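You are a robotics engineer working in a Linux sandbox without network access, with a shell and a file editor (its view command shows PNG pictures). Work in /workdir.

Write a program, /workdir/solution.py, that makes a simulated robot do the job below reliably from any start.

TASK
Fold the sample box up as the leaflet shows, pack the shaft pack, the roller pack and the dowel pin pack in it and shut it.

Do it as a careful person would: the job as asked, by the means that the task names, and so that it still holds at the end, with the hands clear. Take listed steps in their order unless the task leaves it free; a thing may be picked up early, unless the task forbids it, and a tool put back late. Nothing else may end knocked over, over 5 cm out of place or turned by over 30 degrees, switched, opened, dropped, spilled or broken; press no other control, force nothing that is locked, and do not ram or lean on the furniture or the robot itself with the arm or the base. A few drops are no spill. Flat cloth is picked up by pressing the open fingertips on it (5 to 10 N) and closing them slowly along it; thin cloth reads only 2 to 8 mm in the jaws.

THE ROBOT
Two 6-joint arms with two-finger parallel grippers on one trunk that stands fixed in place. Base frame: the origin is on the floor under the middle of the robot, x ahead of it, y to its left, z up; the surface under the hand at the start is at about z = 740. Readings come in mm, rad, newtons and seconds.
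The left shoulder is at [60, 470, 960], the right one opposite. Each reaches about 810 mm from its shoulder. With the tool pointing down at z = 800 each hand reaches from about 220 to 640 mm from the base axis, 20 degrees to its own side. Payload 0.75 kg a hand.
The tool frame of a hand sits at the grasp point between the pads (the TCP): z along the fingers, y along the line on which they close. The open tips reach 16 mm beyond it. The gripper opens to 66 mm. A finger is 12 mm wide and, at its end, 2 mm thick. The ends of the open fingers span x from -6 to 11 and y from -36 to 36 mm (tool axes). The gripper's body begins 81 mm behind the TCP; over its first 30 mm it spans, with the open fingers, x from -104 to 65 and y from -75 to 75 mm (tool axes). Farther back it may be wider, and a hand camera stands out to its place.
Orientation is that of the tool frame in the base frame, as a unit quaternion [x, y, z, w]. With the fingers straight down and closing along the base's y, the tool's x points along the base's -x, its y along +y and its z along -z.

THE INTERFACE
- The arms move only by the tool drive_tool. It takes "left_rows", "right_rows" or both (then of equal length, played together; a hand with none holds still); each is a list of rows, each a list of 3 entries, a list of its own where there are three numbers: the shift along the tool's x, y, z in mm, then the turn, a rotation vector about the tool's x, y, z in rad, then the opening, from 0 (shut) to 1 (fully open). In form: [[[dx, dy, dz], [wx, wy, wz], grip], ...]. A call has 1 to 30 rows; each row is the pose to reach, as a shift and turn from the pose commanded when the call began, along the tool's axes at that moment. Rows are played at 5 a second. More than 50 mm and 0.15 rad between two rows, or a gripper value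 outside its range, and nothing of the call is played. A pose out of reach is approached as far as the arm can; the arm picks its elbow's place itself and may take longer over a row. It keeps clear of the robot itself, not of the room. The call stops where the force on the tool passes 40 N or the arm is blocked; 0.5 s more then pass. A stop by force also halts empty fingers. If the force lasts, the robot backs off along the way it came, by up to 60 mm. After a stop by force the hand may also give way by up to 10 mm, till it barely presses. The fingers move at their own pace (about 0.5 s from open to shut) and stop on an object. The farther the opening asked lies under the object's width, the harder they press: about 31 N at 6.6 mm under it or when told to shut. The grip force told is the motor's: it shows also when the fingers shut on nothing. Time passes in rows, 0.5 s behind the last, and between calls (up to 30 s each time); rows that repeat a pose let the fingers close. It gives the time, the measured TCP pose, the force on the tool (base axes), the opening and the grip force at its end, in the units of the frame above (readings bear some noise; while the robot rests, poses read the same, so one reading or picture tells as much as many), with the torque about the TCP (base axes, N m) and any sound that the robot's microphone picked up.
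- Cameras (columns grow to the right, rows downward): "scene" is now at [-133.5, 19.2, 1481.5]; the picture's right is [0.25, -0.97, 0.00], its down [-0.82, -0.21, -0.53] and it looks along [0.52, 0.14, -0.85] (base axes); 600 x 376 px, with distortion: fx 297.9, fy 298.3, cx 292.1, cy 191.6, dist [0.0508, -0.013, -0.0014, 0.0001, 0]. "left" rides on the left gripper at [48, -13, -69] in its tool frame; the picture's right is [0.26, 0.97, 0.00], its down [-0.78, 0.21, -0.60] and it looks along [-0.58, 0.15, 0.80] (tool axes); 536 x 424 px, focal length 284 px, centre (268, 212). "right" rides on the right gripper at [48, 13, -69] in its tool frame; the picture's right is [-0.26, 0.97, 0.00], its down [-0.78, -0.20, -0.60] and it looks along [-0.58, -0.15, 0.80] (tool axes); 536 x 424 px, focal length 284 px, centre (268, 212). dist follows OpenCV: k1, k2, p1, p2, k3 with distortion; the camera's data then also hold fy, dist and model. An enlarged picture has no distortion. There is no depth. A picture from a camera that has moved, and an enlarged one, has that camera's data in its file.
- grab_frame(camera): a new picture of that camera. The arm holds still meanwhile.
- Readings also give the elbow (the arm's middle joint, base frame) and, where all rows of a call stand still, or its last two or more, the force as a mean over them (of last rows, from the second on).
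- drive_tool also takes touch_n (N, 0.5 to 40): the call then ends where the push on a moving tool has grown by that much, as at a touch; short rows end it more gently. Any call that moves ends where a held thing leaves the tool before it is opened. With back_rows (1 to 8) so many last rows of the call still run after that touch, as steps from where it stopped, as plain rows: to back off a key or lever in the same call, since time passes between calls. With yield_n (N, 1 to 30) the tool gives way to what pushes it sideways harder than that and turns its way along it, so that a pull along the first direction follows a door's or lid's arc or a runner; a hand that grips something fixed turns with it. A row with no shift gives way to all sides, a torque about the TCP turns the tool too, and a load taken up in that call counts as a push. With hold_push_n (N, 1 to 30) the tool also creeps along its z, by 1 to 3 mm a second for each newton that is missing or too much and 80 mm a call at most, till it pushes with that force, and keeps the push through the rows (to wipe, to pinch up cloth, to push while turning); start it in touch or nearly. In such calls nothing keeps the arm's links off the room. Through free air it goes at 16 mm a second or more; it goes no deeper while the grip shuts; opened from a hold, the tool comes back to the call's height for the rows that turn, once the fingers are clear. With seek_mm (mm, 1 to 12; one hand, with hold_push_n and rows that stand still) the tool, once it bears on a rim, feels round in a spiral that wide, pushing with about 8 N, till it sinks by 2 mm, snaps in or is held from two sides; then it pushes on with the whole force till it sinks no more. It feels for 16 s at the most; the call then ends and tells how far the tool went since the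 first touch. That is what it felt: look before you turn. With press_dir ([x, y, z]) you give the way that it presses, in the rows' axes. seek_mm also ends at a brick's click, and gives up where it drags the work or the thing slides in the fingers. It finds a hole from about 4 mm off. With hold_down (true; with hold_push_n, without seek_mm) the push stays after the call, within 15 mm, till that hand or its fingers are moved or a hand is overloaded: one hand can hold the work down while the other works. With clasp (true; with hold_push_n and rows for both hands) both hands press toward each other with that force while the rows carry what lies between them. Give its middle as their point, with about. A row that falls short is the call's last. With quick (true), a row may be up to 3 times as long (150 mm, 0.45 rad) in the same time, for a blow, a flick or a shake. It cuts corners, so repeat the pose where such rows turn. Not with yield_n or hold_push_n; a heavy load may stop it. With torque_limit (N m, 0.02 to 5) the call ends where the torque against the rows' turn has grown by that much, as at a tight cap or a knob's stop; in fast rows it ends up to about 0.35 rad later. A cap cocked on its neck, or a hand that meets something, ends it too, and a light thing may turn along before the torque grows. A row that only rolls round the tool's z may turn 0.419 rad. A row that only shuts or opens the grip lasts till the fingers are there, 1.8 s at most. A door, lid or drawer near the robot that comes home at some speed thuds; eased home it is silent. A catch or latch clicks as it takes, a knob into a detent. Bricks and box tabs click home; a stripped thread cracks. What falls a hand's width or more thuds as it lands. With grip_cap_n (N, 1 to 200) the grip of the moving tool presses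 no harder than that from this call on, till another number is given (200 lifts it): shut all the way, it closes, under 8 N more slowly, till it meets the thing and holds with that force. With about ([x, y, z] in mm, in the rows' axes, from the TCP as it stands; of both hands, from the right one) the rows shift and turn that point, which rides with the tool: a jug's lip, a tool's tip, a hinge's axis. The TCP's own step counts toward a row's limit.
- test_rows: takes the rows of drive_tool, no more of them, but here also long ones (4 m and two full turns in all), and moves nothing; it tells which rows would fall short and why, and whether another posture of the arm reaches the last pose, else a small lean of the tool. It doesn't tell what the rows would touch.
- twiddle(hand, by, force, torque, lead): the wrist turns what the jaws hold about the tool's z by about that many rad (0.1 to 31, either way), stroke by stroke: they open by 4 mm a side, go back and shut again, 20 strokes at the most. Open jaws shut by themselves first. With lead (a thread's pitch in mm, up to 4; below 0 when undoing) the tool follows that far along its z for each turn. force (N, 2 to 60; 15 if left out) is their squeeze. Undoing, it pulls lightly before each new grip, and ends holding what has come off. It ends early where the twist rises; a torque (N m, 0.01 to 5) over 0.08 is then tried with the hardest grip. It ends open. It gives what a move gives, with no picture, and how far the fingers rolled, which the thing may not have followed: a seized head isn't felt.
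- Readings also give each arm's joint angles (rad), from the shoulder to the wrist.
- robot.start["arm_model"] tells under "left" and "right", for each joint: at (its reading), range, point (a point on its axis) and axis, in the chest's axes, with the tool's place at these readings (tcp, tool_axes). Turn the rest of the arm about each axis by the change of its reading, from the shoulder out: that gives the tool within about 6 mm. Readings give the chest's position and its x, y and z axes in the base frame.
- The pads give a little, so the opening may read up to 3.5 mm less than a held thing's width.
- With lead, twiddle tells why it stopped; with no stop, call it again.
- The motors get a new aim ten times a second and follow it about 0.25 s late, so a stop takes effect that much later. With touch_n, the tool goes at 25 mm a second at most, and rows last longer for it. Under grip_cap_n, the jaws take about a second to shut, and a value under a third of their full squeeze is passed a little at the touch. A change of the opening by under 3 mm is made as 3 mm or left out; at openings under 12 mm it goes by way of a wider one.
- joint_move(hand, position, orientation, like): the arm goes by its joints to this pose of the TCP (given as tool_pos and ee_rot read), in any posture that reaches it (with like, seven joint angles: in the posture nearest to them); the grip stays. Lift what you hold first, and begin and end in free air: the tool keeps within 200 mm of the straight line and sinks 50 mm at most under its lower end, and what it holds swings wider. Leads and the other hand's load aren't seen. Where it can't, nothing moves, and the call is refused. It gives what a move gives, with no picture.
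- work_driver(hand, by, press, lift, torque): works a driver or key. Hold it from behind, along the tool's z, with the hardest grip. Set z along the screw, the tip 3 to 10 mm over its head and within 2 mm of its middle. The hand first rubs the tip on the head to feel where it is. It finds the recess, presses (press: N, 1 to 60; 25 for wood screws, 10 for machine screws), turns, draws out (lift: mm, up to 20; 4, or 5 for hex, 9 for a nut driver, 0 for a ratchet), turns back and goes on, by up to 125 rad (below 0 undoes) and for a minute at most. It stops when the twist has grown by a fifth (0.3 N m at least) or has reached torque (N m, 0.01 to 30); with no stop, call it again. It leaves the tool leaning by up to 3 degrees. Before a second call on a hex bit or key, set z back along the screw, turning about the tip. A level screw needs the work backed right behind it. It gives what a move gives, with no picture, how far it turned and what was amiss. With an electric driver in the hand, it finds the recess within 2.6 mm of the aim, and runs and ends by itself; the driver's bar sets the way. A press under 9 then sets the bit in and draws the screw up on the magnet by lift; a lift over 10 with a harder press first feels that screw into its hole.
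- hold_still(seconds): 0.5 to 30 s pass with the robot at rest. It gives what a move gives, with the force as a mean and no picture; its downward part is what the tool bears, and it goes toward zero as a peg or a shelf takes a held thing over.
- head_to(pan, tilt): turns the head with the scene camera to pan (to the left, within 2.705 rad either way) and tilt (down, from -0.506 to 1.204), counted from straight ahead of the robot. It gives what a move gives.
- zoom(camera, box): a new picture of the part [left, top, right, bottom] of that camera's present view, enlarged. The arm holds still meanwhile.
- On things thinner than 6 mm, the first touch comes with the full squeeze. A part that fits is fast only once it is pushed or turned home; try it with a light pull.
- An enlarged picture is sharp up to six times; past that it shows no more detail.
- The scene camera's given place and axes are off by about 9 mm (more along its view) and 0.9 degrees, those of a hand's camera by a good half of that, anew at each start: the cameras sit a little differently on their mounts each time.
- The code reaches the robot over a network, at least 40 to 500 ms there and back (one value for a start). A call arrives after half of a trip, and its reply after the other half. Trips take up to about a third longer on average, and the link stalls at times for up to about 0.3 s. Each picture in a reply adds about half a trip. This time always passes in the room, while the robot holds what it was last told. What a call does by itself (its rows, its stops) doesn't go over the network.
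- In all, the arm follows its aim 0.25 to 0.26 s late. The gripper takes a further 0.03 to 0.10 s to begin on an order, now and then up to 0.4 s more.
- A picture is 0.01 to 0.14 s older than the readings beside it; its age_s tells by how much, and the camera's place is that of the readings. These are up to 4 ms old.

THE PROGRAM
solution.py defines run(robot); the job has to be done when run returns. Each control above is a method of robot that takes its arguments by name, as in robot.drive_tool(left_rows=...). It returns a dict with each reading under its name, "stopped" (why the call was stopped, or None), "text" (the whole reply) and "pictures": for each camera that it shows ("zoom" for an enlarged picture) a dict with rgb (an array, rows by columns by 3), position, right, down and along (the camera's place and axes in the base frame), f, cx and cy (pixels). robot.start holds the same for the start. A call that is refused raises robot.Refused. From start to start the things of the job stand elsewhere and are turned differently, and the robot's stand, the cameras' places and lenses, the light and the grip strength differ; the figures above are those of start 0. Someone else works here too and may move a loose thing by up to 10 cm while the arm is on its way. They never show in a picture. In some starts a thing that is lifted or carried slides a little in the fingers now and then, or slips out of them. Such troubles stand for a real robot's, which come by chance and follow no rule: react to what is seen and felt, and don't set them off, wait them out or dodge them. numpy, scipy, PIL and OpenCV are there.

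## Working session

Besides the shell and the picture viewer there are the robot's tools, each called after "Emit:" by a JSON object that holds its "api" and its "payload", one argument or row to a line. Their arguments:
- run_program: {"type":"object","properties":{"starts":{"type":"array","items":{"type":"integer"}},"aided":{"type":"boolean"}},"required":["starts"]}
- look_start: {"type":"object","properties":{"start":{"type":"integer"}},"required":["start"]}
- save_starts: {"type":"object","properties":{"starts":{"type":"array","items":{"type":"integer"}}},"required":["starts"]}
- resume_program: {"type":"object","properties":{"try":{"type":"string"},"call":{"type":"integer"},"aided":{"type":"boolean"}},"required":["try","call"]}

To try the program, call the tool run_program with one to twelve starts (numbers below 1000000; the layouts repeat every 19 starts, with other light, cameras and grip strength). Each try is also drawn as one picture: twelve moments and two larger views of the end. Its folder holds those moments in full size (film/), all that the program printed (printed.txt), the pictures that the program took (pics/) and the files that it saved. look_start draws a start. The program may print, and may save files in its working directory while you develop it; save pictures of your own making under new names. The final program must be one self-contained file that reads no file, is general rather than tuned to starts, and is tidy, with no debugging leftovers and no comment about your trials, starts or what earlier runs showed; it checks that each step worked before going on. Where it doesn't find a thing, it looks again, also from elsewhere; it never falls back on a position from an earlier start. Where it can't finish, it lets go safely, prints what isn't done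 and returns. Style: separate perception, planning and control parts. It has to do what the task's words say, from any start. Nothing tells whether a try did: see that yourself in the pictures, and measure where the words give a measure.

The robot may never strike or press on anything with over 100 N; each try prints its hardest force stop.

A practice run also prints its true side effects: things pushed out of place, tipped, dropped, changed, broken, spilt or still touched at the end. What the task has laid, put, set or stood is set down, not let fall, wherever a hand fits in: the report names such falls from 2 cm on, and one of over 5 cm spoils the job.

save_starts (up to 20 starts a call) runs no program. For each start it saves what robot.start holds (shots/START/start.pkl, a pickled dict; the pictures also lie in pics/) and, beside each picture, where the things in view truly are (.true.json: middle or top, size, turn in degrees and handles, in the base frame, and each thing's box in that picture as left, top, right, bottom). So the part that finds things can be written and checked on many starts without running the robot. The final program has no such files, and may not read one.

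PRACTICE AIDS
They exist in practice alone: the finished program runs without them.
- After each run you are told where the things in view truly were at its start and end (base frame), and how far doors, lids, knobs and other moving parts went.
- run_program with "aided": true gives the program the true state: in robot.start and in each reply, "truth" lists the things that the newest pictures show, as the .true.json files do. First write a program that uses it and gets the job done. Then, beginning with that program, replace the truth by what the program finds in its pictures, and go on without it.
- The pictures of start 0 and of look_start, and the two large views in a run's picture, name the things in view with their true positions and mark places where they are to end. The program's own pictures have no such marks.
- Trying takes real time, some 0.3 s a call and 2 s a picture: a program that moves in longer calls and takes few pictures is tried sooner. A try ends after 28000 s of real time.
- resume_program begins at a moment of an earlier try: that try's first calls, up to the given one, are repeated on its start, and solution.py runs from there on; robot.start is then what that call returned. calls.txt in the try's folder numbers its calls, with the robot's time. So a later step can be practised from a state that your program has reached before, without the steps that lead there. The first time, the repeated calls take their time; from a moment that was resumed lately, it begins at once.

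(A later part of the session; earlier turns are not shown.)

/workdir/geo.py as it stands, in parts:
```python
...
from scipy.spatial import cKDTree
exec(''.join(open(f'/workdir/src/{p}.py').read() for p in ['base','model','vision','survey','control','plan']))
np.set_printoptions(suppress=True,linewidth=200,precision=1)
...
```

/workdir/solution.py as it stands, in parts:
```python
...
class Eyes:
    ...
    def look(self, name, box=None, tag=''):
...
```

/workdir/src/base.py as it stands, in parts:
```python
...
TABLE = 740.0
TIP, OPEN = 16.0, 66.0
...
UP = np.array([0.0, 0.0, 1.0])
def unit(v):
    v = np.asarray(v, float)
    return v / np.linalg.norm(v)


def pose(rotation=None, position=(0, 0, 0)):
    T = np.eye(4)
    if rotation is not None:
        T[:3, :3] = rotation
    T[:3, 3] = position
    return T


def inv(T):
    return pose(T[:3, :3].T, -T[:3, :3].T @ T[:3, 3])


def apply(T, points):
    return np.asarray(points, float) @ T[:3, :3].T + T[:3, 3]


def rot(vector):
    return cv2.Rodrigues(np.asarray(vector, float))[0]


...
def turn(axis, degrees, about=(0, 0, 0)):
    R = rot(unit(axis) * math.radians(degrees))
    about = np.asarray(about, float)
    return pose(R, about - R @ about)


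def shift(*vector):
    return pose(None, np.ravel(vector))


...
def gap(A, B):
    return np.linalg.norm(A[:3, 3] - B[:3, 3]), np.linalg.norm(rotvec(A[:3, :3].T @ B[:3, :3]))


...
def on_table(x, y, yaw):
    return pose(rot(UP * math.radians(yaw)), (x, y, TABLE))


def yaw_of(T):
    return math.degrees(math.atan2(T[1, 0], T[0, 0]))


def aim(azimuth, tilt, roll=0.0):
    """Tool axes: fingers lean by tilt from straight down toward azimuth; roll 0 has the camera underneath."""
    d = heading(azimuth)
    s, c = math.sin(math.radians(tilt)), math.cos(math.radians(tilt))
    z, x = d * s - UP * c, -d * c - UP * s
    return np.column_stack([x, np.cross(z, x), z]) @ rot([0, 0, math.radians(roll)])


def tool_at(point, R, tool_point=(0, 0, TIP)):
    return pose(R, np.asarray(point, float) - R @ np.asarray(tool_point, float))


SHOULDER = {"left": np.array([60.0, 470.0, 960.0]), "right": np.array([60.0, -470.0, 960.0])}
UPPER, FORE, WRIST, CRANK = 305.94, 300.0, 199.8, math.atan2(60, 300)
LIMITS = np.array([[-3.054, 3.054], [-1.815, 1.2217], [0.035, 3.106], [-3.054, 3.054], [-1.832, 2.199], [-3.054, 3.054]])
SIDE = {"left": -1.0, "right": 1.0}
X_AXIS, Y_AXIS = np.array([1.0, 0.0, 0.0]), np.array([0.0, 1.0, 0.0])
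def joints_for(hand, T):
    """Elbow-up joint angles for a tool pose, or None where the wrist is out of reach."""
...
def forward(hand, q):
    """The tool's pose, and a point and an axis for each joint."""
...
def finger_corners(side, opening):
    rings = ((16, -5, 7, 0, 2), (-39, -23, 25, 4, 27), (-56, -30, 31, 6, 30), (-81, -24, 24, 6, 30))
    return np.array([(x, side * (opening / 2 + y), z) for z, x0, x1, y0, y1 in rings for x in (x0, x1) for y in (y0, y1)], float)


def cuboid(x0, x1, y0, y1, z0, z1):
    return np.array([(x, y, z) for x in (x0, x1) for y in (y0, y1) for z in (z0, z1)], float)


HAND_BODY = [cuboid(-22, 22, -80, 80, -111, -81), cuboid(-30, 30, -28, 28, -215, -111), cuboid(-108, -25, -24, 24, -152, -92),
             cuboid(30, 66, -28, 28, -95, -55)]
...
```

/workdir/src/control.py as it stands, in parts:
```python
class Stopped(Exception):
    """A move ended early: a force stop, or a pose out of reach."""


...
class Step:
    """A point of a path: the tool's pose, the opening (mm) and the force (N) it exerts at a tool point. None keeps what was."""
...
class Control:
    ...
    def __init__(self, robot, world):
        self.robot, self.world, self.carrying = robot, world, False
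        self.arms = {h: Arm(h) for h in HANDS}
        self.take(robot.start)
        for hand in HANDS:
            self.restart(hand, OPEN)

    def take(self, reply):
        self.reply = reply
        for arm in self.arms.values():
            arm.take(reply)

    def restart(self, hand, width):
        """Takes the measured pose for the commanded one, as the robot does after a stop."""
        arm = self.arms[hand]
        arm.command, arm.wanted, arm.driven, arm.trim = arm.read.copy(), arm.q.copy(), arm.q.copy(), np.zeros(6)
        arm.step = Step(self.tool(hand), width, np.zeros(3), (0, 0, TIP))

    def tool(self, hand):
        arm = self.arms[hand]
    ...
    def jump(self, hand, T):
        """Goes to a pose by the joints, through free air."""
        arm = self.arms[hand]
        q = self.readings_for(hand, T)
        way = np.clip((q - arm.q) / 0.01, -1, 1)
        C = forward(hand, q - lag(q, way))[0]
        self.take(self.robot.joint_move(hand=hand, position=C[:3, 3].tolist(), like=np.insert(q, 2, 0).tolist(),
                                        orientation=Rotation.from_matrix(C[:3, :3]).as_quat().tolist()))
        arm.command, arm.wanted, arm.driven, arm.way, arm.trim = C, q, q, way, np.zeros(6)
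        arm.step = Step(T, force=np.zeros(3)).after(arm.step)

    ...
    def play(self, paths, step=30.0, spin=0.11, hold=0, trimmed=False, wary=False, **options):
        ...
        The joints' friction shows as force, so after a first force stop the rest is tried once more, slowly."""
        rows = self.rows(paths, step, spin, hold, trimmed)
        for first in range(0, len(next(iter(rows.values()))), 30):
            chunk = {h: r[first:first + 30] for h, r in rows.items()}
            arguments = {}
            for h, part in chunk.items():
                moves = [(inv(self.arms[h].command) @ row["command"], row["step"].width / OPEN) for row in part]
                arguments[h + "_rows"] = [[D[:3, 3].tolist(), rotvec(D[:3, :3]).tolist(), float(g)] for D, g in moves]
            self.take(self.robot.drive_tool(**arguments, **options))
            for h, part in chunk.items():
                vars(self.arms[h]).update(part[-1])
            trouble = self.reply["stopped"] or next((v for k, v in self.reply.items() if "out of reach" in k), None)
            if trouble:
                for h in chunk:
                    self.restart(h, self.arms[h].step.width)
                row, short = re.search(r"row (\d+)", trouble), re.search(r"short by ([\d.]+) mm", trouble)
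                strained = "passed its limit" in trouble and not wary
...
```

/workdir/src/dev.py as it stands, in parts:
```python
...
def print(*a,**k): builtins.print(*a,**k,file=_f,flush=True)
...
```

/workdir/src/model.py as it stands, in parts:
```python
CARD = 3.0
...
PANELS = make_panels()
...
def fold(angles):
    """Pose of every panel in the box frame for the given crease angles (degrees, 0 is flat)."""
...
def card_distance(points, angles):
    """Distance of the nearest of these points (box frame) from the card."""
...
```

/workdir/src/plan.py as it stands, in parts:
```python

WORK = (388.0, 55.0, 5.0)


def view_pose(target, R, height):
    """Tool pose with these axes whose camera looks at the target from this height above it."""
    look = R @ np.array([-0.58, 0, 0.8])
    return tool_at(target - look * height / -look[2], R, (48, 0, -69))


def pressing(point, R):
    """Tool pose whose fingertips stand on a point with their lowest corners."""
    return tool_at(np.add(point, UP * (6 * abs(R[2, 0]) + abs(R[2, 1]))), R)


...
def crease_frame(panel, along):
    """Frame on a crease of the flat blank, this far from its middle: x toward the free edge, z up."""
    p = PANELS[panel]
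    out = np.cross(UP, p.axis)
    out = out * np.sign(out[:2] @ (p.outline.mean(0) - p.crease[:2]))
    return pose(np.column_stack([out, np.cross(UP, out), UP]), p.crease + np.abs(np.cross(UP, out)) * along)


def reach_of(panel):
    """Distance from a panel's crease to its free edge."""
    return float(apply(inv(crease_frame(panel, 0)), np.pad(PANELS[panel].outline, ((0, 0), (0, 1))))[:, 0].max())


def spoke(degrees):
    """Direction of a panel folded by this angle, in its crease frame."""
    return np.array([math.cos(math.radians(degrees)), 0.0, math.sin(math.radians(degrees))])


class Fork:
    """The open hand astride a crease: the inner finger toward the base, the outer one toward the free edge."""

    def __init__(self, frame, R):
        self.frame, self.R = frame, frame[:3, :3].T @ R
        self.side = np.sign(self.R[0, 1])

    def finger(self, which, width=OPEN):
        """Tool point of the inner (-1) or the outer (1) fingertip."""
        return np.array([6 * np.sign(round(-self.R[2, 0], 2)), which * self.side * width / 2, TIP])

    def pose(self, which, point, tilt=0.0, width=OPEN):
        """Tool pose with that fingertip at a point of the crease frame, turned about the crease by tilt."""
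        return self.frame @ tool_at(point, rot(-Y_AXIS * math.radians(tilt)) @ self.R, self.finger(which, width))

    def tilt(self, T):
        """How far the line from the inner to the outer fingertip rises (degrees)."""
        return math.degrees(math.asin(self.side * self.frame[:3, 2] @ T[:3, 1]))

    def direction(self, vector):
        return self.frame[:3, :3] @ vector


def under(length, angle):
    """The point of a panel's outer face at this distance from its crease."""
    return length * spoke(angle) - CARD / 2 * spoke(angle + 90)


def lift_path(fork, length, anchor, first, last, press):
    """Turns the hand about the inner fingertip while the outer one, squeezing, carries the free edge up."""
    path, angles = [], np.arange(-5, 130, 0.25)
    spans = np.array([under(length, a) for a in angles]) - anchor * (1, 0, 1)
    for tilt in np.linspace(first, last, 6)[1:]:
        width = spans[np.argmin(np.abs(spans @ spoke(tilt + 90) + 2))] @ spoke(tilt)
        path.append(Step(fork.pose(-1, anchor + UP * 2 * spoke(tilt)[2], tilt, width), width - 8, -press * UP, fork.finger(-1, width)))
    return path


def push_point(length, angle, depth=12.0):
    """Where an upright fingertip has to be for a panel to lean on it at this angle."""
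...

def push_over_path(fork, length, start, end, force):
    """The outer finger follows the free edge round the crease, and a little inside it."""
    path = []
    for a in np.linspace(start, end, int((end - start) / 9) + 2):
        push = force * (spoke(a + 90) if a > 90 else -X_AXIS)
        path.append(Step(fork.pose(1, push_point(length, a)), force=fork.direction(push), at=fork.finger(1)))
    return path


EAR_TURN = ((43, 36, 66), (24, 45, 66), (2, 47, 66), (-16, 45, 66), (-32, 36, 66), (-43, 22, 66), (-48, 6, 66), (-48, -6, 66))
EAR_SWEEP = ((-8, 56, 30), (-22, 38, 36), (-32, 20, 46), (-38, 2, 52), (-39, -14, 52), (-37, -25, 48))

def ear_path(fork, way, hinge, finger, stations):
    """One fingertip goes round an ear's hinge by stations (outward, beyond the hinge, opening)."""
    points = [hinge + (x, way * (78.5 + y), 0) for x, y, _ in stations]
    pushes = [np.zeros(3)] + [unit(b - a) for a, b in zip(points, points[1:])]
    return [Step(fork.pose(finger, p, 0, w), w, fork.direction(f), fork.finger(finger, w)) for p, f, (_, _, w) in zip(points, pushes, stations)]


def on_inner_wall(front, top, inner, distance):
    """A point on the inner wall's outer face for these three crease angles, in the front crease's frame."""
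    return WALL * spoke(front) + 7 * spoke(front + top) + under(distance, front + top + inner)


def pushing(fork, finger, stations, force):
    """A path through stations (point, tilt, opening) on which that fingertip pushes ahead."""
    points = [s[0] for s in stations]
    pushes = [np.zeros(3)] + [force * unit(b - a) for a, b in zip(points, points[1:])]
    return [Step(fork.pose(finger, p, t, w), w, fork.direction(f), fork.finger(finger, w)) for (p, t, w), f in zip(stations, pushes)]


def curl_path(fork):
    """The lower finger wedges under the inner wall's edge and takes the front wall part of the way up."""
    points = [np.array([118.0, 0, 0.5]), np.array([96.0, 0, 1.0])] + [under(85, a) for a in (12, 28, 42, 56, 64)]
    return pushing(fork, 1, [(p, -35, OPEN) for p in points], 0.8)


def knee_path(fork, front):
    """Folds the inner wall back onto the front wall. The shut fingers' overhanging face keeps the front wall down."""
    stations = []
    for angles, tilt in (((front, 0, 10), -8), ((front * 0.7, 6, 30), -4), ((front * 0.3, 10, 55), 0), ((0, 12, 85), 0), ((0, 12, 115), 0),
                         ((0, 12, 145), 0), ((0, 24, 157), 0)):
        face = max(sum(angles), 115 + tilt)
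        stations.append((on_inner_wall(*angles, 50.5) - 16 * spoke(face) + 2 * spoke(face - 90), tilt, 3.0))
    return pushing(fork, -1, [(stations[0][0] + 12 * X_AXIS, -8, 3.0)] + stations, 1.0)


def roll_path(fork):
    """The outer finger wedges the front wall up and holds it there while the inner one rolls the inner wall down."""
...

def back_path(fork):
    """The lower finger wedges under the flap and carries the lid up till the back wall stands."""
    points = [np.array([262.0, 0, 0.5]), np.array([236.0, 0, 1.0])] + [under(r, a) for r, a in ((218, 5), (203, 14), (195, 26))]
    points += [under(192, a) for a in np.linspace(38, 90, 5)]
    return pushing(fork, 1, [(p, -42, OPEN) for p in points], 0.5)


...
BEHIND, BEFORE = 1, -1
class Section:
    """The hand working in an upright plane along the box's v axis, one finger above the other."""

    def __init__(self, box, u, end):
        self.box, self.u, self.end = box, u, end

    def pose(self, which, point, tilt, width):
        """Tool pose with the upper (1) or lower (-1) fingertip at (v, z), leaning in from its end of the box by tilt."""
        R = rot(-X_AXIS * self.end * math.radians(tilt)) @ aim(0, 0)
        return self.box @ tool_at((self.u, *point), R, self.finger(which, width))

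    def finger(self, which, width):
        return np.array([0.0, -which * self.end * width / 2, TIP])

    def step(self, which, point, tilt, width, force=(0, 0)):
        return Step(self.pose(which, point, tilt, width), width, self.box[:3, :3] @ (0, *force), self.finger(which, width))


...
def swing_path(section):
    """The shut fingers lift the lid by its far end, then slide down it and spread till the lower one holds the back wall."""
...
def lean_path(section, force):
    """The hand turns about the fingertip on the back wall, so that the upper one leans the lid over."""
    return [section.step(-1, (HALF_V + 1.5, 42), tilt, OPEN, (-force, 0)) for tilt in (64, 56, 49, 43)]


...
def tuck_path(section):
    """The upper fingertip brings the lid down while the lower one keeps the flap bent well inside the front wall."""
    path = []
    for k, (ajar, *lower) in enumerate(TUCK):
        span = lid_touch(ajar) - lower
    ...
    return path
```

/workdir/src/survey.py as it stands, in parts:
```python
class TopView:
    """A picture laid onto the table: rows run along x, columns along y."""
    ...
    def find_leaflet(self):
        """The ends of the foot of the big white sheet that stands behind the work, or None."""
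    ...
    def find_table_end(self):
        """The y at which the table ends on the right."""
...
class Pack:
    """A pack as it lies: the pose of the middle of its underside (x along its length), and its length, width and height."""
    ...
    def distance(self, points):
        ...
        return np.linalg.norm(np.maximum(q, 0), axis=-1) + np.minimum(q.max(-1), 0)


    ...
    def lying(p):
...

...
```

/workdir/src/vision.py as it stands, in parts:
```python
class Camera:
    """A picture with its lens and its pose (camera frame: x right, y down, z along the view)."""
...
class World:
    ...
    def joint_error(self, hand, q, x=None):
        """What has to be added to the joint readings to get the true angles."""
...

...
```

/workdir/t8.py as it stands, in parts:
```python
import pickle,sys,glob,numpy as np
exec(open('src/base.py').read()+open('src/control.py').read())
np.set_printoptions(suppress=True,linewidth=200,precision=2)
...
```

```bash
cd /workdir && python3 - <<'E'
import re
s=open('src/plan.py').read()
s=s.replace('''WORK = (388.0, 55.0, 5.0)


''','')
s=s.replace("return tool_at(target - look * height / -look[2], R, (48, 0, -69))","return tool_at(target - look * height / max(-look[2], 0.3), R, (48, 0, -69))")
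s=s.replace('''    """The open hand astride a crease: the inner finger toward the base, the outer one toward the free edge."""

    def __init__(self, frame, R):
        self.frame, self.R = frame, frame[:3, :3].T @ R
        self.side = np.sign(self.R[0, 1])
''','''    """The open hand astride a crease: the inner finger toward the base, the outer one toward the free edge."""

    def __init__(self, box, panel, along, azimuth, tilt=0.0):
        frame = crease_frame(panel, along)
        self.frame, self.R, self.length = box @ frame, frame[:3, :3].T @ aim(azimuth, tilt), reach_of(panel)
        self.side = np.sign(self.R[0, 1])
''')
s=s.replace('''    def tilt(self, T):
        """How far the line from the inner to the outer fingertip rises (degrees)."""
        return math.degrees(math.asin(self.side * self.frame[:3, 2] @ T[:3, 1]))

''','')
s=s.replace('''def lift_path(fork, length, anchor, first, last, press):
    """Turns the hand about the inner fingertip while the outer one, squeezing, carries the free edge up."""
    path, angles = [], np.arange(-5, 130, 0.25)
    spans = np.array([under(length, a) for a in angles]) - anchor * (1, 0, 1)
    for tilt in np.linspace(first, last, 6)[1:]:
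        width = spans[np.argmin(np.abs(spans @ spoke(tilt + 90) + 2))] @ spoke(tilt)
        path.append(Step(fork.pose(-1, anchor + UP * 2 * spoke(tilt)[2], tilt, width), width - 8, -press * UP, fork.finger(-1, width)))
    return path
''','''# How each panel is lifted and pushed over: the fork's place along the crease, its azimuth and its tilt.
LIFTS = {"sideR": (35, -90, 0), "sideL": (35, -90, 0), "inner": (0, 0, 0), "flap": (0, 0, 0), "wingR": (235, -90, 6), "wingL": (235, -90, 6)}
PUSHES = {"sideR": (55, -90, 18), "sideL": (55, -90, 18), "flap": (0, 0, 0), "wingR": (230, -90, 12), "wingL": (230, -90, 12)}
LIFT_PRESS, LIFT_DIP = 22.0, -2.9


def worker(panel):
    """The right hand works at the front of the box, the left one everywhere else."""
    return "right" if panel in ("front", "inner", "earFL", "earFR") else "left"


def lift_anchor(fork):
    return np.array([max(fork.length + 3.5 - OPEN, -15), 0, CARD / 2])


def lift_path(fork, anchor):
    """Turns the hand about the inner fingertip while the outer one, squeezing, carries the free edge up."""
    path = []
    spans = np.array([under(fork.length, a) for a in np.arange(-5, 130, 0.25)]) - anchor * (1, 0, 1)
    for tilt in np.linspace(LIFT_DIP, 36, 6)[1:]:
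        width = spans[np.argmin(np.abs(spans @ spoke(tilt + 90) + 2))] @ spoke(tilt)
        path.append(Step(fork.pose(-1, anchor + UP * 2 * spoke(tilt)[2], tilt, width), width - 8, -LIFT_PRESS * UP, fork.finger(-1, width)))
    return path


def peak_for(rest):
    """How far a crease has to be bent so that it springs back to this angle."""
    return (rest + 19) / 0.69
''')
s=s.replace('''def push_over_path(fork, length, start, end, force):
    """The outer finger follows the free edge round the crease, and a little inside it."""
    path = []
    for a in np.linspace(start, end, int((end - start) / 9) + 2):
        push = force * (spoke(a + 90) if a > 90 else -X_AXIS)
        path.append(Step(fork.pose(1, push_point(length, a)), force=fork.direction(push), at=fork.finger(1)))
    return path
''','''def push_over_path(fork, start, end):
    """The outer finger follows the free edge round the crease, and a little inside it."""
    path = [Step(fork.pose(1, push_point(fork.length, start) + 6 * X_AXIS), OPEN)]
    for a in np.linspace(start, end, int((end - start) / 9) + 2):
        push = 1.2 * (spoke(a + 90) if a > 90 else -X_AXIS)
        path.append(Step(fork.pose(1, push_point(fork.length, a)), force=fork.direction(push), at=fork.finger(1)))
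    return path
''')
s=s.replace('''def ear_path(fork, way, hinge, finger, stations):
    """One fingertip goes round an ear's hinge by stations (outward, beyond the hinge, opening)."""
    points = [hinge + (x, way * (78.5 + y), 0) for x, y, _ in stations]
    pushes = [np.zeros(3)] + [unit(b - a) for a, b in zip(points, points[1:])]
    return [Step(fork.pose(finger, p, 0, w), w, fork.direction(f), fork.finger(finger, w)) for p, f, (_, _, w) in zip(points, pushes, stations)]


''','''def pushing(fork, finger, stations, force):
    """A path through stations (point, tilt, opening) on which that fingertip pushes ahead."""
    points = [s[0] for s in stations]
    pushes = [np.zeros(3)] + [force * unit(b - a) for a, b in zip(points, points[1:])]
    return [Step(fork.pose(finger, p, t, w), w, fork.direction(f), fork.finger(finger, w)) for (p, t, w), f in zip(stations, pushes)]


def ear_paths(box, ear, side_angle):
    """The outer fingertip turns an ear in, the inner one sweeps it on, and both pinch it against its side wall."""
    fork = Fork(box, PANELS[ear].parent, 0, 90 * SIDE[worker(ear)], 26)
    way = np.sign(fork.frame[:3, 1] @ box[:3, 1]) * (1 if "B" in ear else -1)

    def round_hinge(hinge, finger, stations):
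        return pushing(fork, finger, [(hinge + (out, way * (78.5 + beyond), 0), 0, width) for out, beyond, width in stations], 1.0)

    sweep = round_hinge(51 * spoke(side_angle) - 20 * UP, -1, EAR_SWEEP)
    anchor = np.append(4.0, apply(inv(fork.frame) @ sweep[-1].pose, (0, 0, TIP))[1:])
    pinch = [Step(fork.pose(1, anchor, 0, w), w, np.zeros(3)) for w in np.linspace(OPEN, 16.5, 7)]
    return round_hinge(np.array([2.0, 0, 8]), 1, EAR_TURN), sweep, pinch


''')
a=s.index('def pushing(fork, finger, stations, force):',s.index('def on_inner_wall'));b=s.index('def curl_path')
s=s[:a]+s[b:]
s=s.replace('''def back_path(fork):''','''def seat_pose(box, v):
    """The shut fingers' edge on the front wall's top, leaning out of the way of the hand that holds the wall."""
    return box @ pressing((-72, v, 59), rot(-Y_AXIS * math.radians(28)) @ aim(-90, 6))


def back_path(fork):''')
s+='''

# Tool poses in the box frame.
HOLDS = {"base front": ("right", pressing((0, -60, CARD), aim(90, 40))), "base back": ("left", pressing((0, 52, CARD), aim(-90, 38))),
         "back wall": ("right", pressing((0, 102, CARD), aim(90, 39)))}
FRONT_GRIP = tool_at((0, -78, 28), aim(0, 0))
TOP_PRESS = pressing((0, -77.5, 57), aim(90, 0))

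# Where the packs go: u, v and turn in the box frame.
BERTHS = {"shaft pack": (0, 46, 0), "roller pack": (-35, -14, 90), "dowel pin pack": (30, -14, 90)}


def berth(box, name):
    u, v, yaw = BERTHS[name]
    return box @ pose(rot(UP * math.radians(yaw)), (u, v, CARD))


def stage_poses():
    """For each stage of the work, the poses that the hands must be able to take: (hand, pose in the box frame, presses hard)."""
    box = np.eye(4)

    def along(hand, path, every):
        return [(hand, step.pose, False) for step in path[:-1:every] + path[-1:]]

    def lifting(panel):
        fork = Fork(box, panel, *LIFTS[panel])
        return [(worker(panel), T, True) for T in (fork.pose(-1, lift_anchor(fork), -1), lift_path(fork, lift_anchor(fork))[-1].pose)]

    def bending(panel, hold):
        return lifting(panel) + along("left", push_over_path(Fork(box, panel, *PUSHES[panel]), 15, 160), 9) + [(*HOLDS[hold], True)]

    def ears(names, hold):
        return [p for ear in names for path in ear_paths(box, ear, 88) for p in along(worker(ear), path, 4)] + [(*HOLDS[hold], True)]

    front, behind = Fork(box, "front", 0, 0), Section(box, BEHIND)
    rolling = curl_path(front) + knee_path(front, 27) + roll_path(Fork(box, "front", 25, 0))
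    return {"sideR": bending("sideR", "base front"), "sideL": bending("sideL", "base front"),
            "back ears": ears(("earBL", "earBR"), "base front"), "front ears": ears(("earFL", "earFR"), "base back"),
            "front": lifting("inner") + along("right", rolling, 3) + [("left", seat_pose(box, -78), True), ("right", box @ shift(25, 0, 0) @ FRONT_GRIP, False)],
            "back": lifting("flap") + along("left", back_path(Fork(box, "back", 0, 0)), 3),
            "wingR": bending("wingR", "back wall"), "wingL": bending("wingL", "back wall"), "flap": bending("flap", "back wall"),
            "packs": [("right", berth(box, name) @ tool_at(10 * UP, aim(0, 0)), True) for name in PACKS],
            "lid": along("left", swing_path(behind) + lean_path(behind, 0), 3) + along("right", tuck_path(Section(box, BEFORE)), 3)}
'''
s=s.replace('''    def __init__(self, box, u, end):
        self.box, self.u, self.end = box, u, end''','''    def __init__(self, box, end):
        self.box, self.end = box, end''').replace("tool_at((self.u, *point), R,","tool_at((0, *point), R,")
open('src/plan.py','w').write(s)

s=open('src/control.py').read()
s=s.replace('''    """A move ended early: a force stop, or a pose out of reach."""''','''    """A step can't go on: a move ended early, or a check failed."""''')
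s=s.replace('''        self.robot, self.world, self.carrying = robot, world, False
''','''        self.robot, self.world, self.carrying, self.clicks = robot, world, False, 0
''')
s=s.replace('''        self.reply = reply
        for arm in self.arms.values():
            arm.take(reply)
''','''        self.reply = reply
        self.clicks += str(reply.get("heard")).count("click")
        for arm in self.arms.values():
            arm.take(reply)

    def call(self, control, **arguments):
        try:
            self.take(control(**arguments))
        except self.robot.Refused as refusal:
            raise Stopped(str(refusal)) from None
''')
s=s.replace('''        self.take(self.robot.joint_move(hand=hand, position=C[:3, 3].tolist(), like=np.insert(q, 2, 0).tolist(),
                                        orientation=Rotation.from_matrix(C[:3, :3]).as_quat().tolist()))
''','''        self.call(self.robot.joint_move, hand=hand, position=C[:3, 3].tolist(), like=np.insert(q, 2, 0).tolist(),
                  orientation=Rotation.from_matrix(C[:3, :3]).as_quat().tolist())
        if self.reply["stopped"]:
            self.restart(hand, arm.step.width)
            raise Stopped(self.reply["stopped"])
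''')
s=s.replace("self.take(self.robot.drive_tool(**arguments, **options))","self.call(self.robot.drive_tool, **arguments, **options)")
open('src/control.py','w').write(s)
E
cat > src/room.py <<'E'


def surface(corners, count):
    """Points all over a six-sided body, its corners in the order that cuboid gives."""
    t = np.linspace(0, 1, count)
    grid = np.array([(a, b, c) for a in t for b in t for c in t if {a, b, c} & {0, 1}])
    weights = np.prod(np.where(cuboid(0, 1, 0, 1, 0, 1) > 0, grid[:, None], 1 - grid[:, None]), axis=2)
    return weights @ corners


def finger_points(opening):
    corners = np.vstack([finger_corners(side, opening)[:12] for side in (1, -1)]).reshape(2, 3, 4, 3)
    return np.vstack([(1 - t) * corners[:, k] + t * corners[:, k + 1] for k in (0, 1) for t in np.linspace(0, 1, 8)]).reshape(-1, 3)


BODY_POINTS = np.vstack([surface(body, 3) for body in HAND_BODY])


def grasps(pack):
    """Ways to take a pack across its width, as tool poses in its own frame, the plainest first."""
    ways = [(abs(lean) + 2.5 * abs(cross) + 1.5 * abs(skew), flip + skew, lean, cross) for flip in (0, 180) for skew in (0, 12, -12, 24, -24)
            for lean in range(-48, 49, 8) for cross in (0, 10, -10, 20, -20)]
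    for _, azimuth, lean, cross in sorted(ways):
        yield tool_at(UP * (0.38 * pack.size[2] + abs(cross) / 4), rot(X_AXIS * math.radians(cross)) @ aim(azimuth, lean))


def footprint(pack):
    """A pack's outline with room for the fingers, as OpenCV's turned rectangle."""
    return tuple(pack.pose[:2, 3]), (pack.size[0] + 14, pack.size[1] + 30), yaw_of(pack.pose)


class Room:
    """Chooses poses that the arms can take and that keep clear of the trunk, the table, the leaflet and the packs."""

    def __init__(self, world):
        self.world, self.stages = world, stage_poses()

    def off_leaflet(self, points):
        """Distance of the nearest point from the leaflet, which leans back from its foot."""
        if self.world.leaflet is None:
            return np.inf
        a, b = self.world.leaflet
        along = unit(b - a)
        spots = points[:, :2] - (a + b) / 2
        ahead = spots @ (along[::-1] * [1, -1]) + 0.6 * (points[:, 2] - TABLE)
        return float(np.maximum(ahead, np.abs(spots @ along) - np.linalg.norm(b - a) / 2 - 15).min())

    def slack(self, hand, T, presses=False, stretch=572.0):
        """About how many mm a pose lies inside all limits; negative beyond one."""
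        reach = stretch - np.linalg.norm(T[:3, 3] - WRIST * T[:3, 2] - SHOULDER[hand])
        q = joints_for(hand, T)
        if q is None:
            return min(reach, -30.0)
        q = q - self.world.joint_error(hand, q)
        joints = 200 * min((q - LIMITS[:, 0]).min(), (LIMITS[:, 1] - q).min()) - (14 if presses else 6)
        body, as_read = apply(T, BODY_POINTS), apply(forward(hand, q)[0], BODY_POINTS)
        trunk = min(np.maximum(body[:, 0] - 150, body[:, 2] - 930).min(),
                    np.maximum(as_read[:, 0] - (192 if presses else 178), as_read[:, 2] - 880).min())
        leaflet = self.off_leaflet(np.vstack([body, apply(T, [(0, y, TIP) for y in (-38, 38)])])) - 8
        return min(reach, joints, trunk, leaflet)

    def first(self, hand, poses, enough=5.0):
        """The first of these poses that the hand can take with ease, else the best of them."""
        return max(poses, key=lambda T: min(self.slack(hand, T), enough))

    def view(self, hand, target, R, height):
        """A pose from which the hand's camera sees the target; the tool leans and rises as far as it has to."""
        axis = np.cross(unit((target - SHOULDER[hand]) * (1, 1, 0)), UP)
        leans = [rot(axis * math.radians(a)) for a in (0, 10, -10, 20, -20, 30, 40)]
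        return self.first(hand, [view_pose(target, lean @ R, height + more) for lean in leans for more in (0, 40)])

    def lane(self):
        """The packs wait to the right of this y."""
        return max(-240.0, self.world.table_end + 62)

    def ease(self, box, stages):
        """The least slack in these stages of the work with the box at this pose."""
        card = np.vstack([apply(box @ frame, PANELS[name].corners) for name, frame in fold(self.world.angles()).items()])
        hands = min(self.slack(hand, box @ T, presses) for stage in stages for hand, T, presses in self.stages[stage])
        return min(hands, self.off_leaflet(card) - 8, card[:, 1].min() - self.lane() - 10)

    def stand(self, stages):
        """Where the box should lie for the first of these stages, and for as many of the next as can be had. Gives the ease too."""
        best = None
        for count in range(1, len(stages) + 1):
            def cost(p):
                box = on_table(*p)
                mm, angle = gap(box, self.world.box())
                return 0.01 * (mm + 150 * angle) - min(self.ease(box, stages[:count]), 16)

            start = np.array([380.0, 0.0, 0.0]) if best is None else best
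            simplex = np.vstack([start, start + np.diag([25.0, 40.0, 6.0])])
            found = minimize(cost, start, method="Nelder-Mead", options=dict(initial_simplex=simplex, xatol=1.0, fatol=0.2)).x
            if best is not None and self.ease(on_table(*found), stages[:count]) < 8:
                break
            best = found
        return on_table(*best), self.ease(on_table(*best), stages[:1])

    def drag_grips(self, start, goal):
        """Where the hands press on the blank (box frame) to drag it; the right one is left out where it can't follow."""
        def best(hand, grips):
            slacks = [min(self.slack(hand, start @ G), self.slack(hand, goal @ G), 5) for G in grips]
            return grips[int(np.argmax(slacks))], max(slacks)

        right, slack = best("right", [pressing((u, -125, CARD), aim(90, tilt)) for tilt in (22, 32, 42) for u in (0, 40, -40)])
        v = 190 if slack >= 0 else 60
        left, _ = best("left", [pressing((u, v, CARD), aim(-90, tilt)) for tilt in (0, 15, 30) for u in (0, 25, -25, 50, -50)])
        return dict(left=left, right=right) if slack >= 0 else dict(left=left)

    def clearance(self, T, opening, name):
        """How far the hand stays from the table, the card and the packs other than the named one."""
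        W, points = self.world, apply(T, np.vstack([finger_points(opening), BODY_POINTS]))
        packs = [pack.distance(points).min() - 3 for other, pack in W.packs.items() if other != name]
        return min([points[:, 2].min() - TABLE, card_distance(apply(inv(W.box()), points), W.angles())] + packs)

    def transfer(self, name, goal):
        """Tool poses for taking a pack and for setting it down at the goal, and the opening to come down with."""
        pack, best = self.world.packs[name], (-np.inf, None)
        for G in grasps(pack):
            take = pack.pose @ G
            slack = self.slack("right", take, stretch=582)
            if slack < 0:
                continue
            put = self.first("right", [goal @ turn(UP, flip) @ G for flip in (0, 180)], 40)
            slack = min(slack, self.slack("right", put, stretch=582))
            for opening in np.minimum(pack.size[1] + np.array([42, 24, 14]), OPEN):
                merit = min(slack, self.clearance(take, opening, name) - 2, self.clearance(put, pack.size[1] + 8, name))
                if merit >= 0:
                    return take, put, opening
                best = max(best, (merit, (take, put, opening)), key=lambda b: b[0])
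        if best[0] < -8:
            raise Stopped(f"the {name} can't be reached")
        return best[1]

    def waits_well(self, pack):
        """Whether a pack lies in the lane, where upright fingers can take it."""
        upright = [pack.pose @ tool_at(10 * UP, aim(azimuth, 0)) for azimuth in (0, 180)]
        return pack.corners()[:, 1].max() < self.lane() + 8 and max(self.slack("right", T) for T in upright) >= 0

    def spots(self, pack):
        """Places in the lane for a pack, the nearest first."""
        spots = []
        for yaw, (depth, breadth) in ((0, pack.size[:2]), (90, pack.size[1::-1])):
            for y in np.arange(self.lane() - breadth / 2 - 2, self.world.table_end + max(24, 0.4 * breadth), -25)[:4]:
                spots += [Pack(on_table(x, y, yaw), pack.size) for x in np.arange(max(240 + depth / 2, 280), 560, 12)]
        return sorted(filter(self.waits_well, spots), key=lambda spot: gap(spot.pose, pack.pose)[0])

    def next_to_park(self):
        """The pack to move into the lane next and its place there, such that the others will find room too; None when all wait well."""
        packs = self.world.packs
        near_first = sorted(packs, key=lambda name: np.linalg.norm(packs[name].pose[:3, 3] - SHOULDER["right"]))
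        astray = [name for name in near_first if not self.waits_well(packs[name])]
        if not astray:
            return None
        spots = {name: self.spots(pack) for name, pack in packs.items()}

        def arrange(lying, names):
            if not names:
                return []
            for spot in spots[names[0]]:
                if not any(cv2.rotatedRectangleIntersection(footprint(spot), footprint(p))[0] for n, p in lying.items() if n != names[0]):
                    rest = arrange({**lying, names[0]: spot}, names[1:])
                    if rest is not None:
                        return [(names[0], spot.pose)] + rest
            return None

        for names in (astray, *itertools.permutations(near_first)):
            moves = arrange(packs, names)
            if moves:
                return moves[0]
        raise Stopped("there is no room to put the packs aside")
E
sed -i '1s/^/import itertools\n/' src/base.py
sed -i "s/'survey','control','plan'\]/'survey','control','plan','room']/" geo.py
cat > t12.py <<'E'
from geo import *
import json,time
LEAF={}
import pickle
for s in range(19):
    t={x['name']:x for x in json.load(open(f'shots/{s}/pics/000_scene.true.json'))['things']}
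    st=pickle.load(open(f'shots/{s}/start.pkl','rb'))
    cam=Camera(st['pictures']['scene']);V=TopView(cam,cam.T)
    print(s,V.find_leaflet(),V.find_table_end()) if 0 else print(s,None if V.find_leaflet() is None else V.find_leaflet().ravel(),V.find_table_end())
E
python3 t12.py; python3 t11.py | grep leaf
```

```text
0 [704. 116. 724.  -8.] -348.0
1 [672. 404. 624.  44.] -340.0
2 [604. 512. 568. 100.] -440.0
3 [568. 112. 536.  -4.] -432.0
4 [616. 488. 596.  80.] -288.0
5 [484. 508. 544. 100.] -384.0
6 [712. 124. 744. -56.] -464.0
7 [ 752.  128.  764. -144.] -492.0
8 [748. 568. 648. 164.] -316.0
9 [604. 464. 696.  60.] -372.0
10 [592. 432. 572.   8.] -552.0
11 [660. 336. 680. -20.] -400.0
12 None -448.0
13 [528. 532. 560. 240.] -372.0
14 None -452.0
15 None -436.0
16 [644. 492. 556. 140.] -360.0
17 [660. 180. 720. -56.] -432.0
18 [524. 436. 644.  48.] -308.0
0 box [-21.  -5.] 0 0.92 leaf [652. 400. 724.  -4.] end -348.0 0.46 axes same True
3 box [-9.  9.] 0 0.84 leaf [652. 392. 536.  -4.] end -432.0 0.45 axes same True
5 box [ 4. 15.] -1 0.69 leaf [488. 512. 544. 100.] end -380.0 0.46 axes same True
8 box [ 8. -2.] -2 0.91 leaf [748. 568. 652. 164.] end -316.0 0.44 axes same True
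16 box [-7.  7.] 1 0.87 leaf [656. 556. 552. 156.] end -356.0 0.44 axes same True
18 box [12. -5.] -2 0.66 leaf [528. 436. 652.  36.] end -312.0 0.44 axes same True
```

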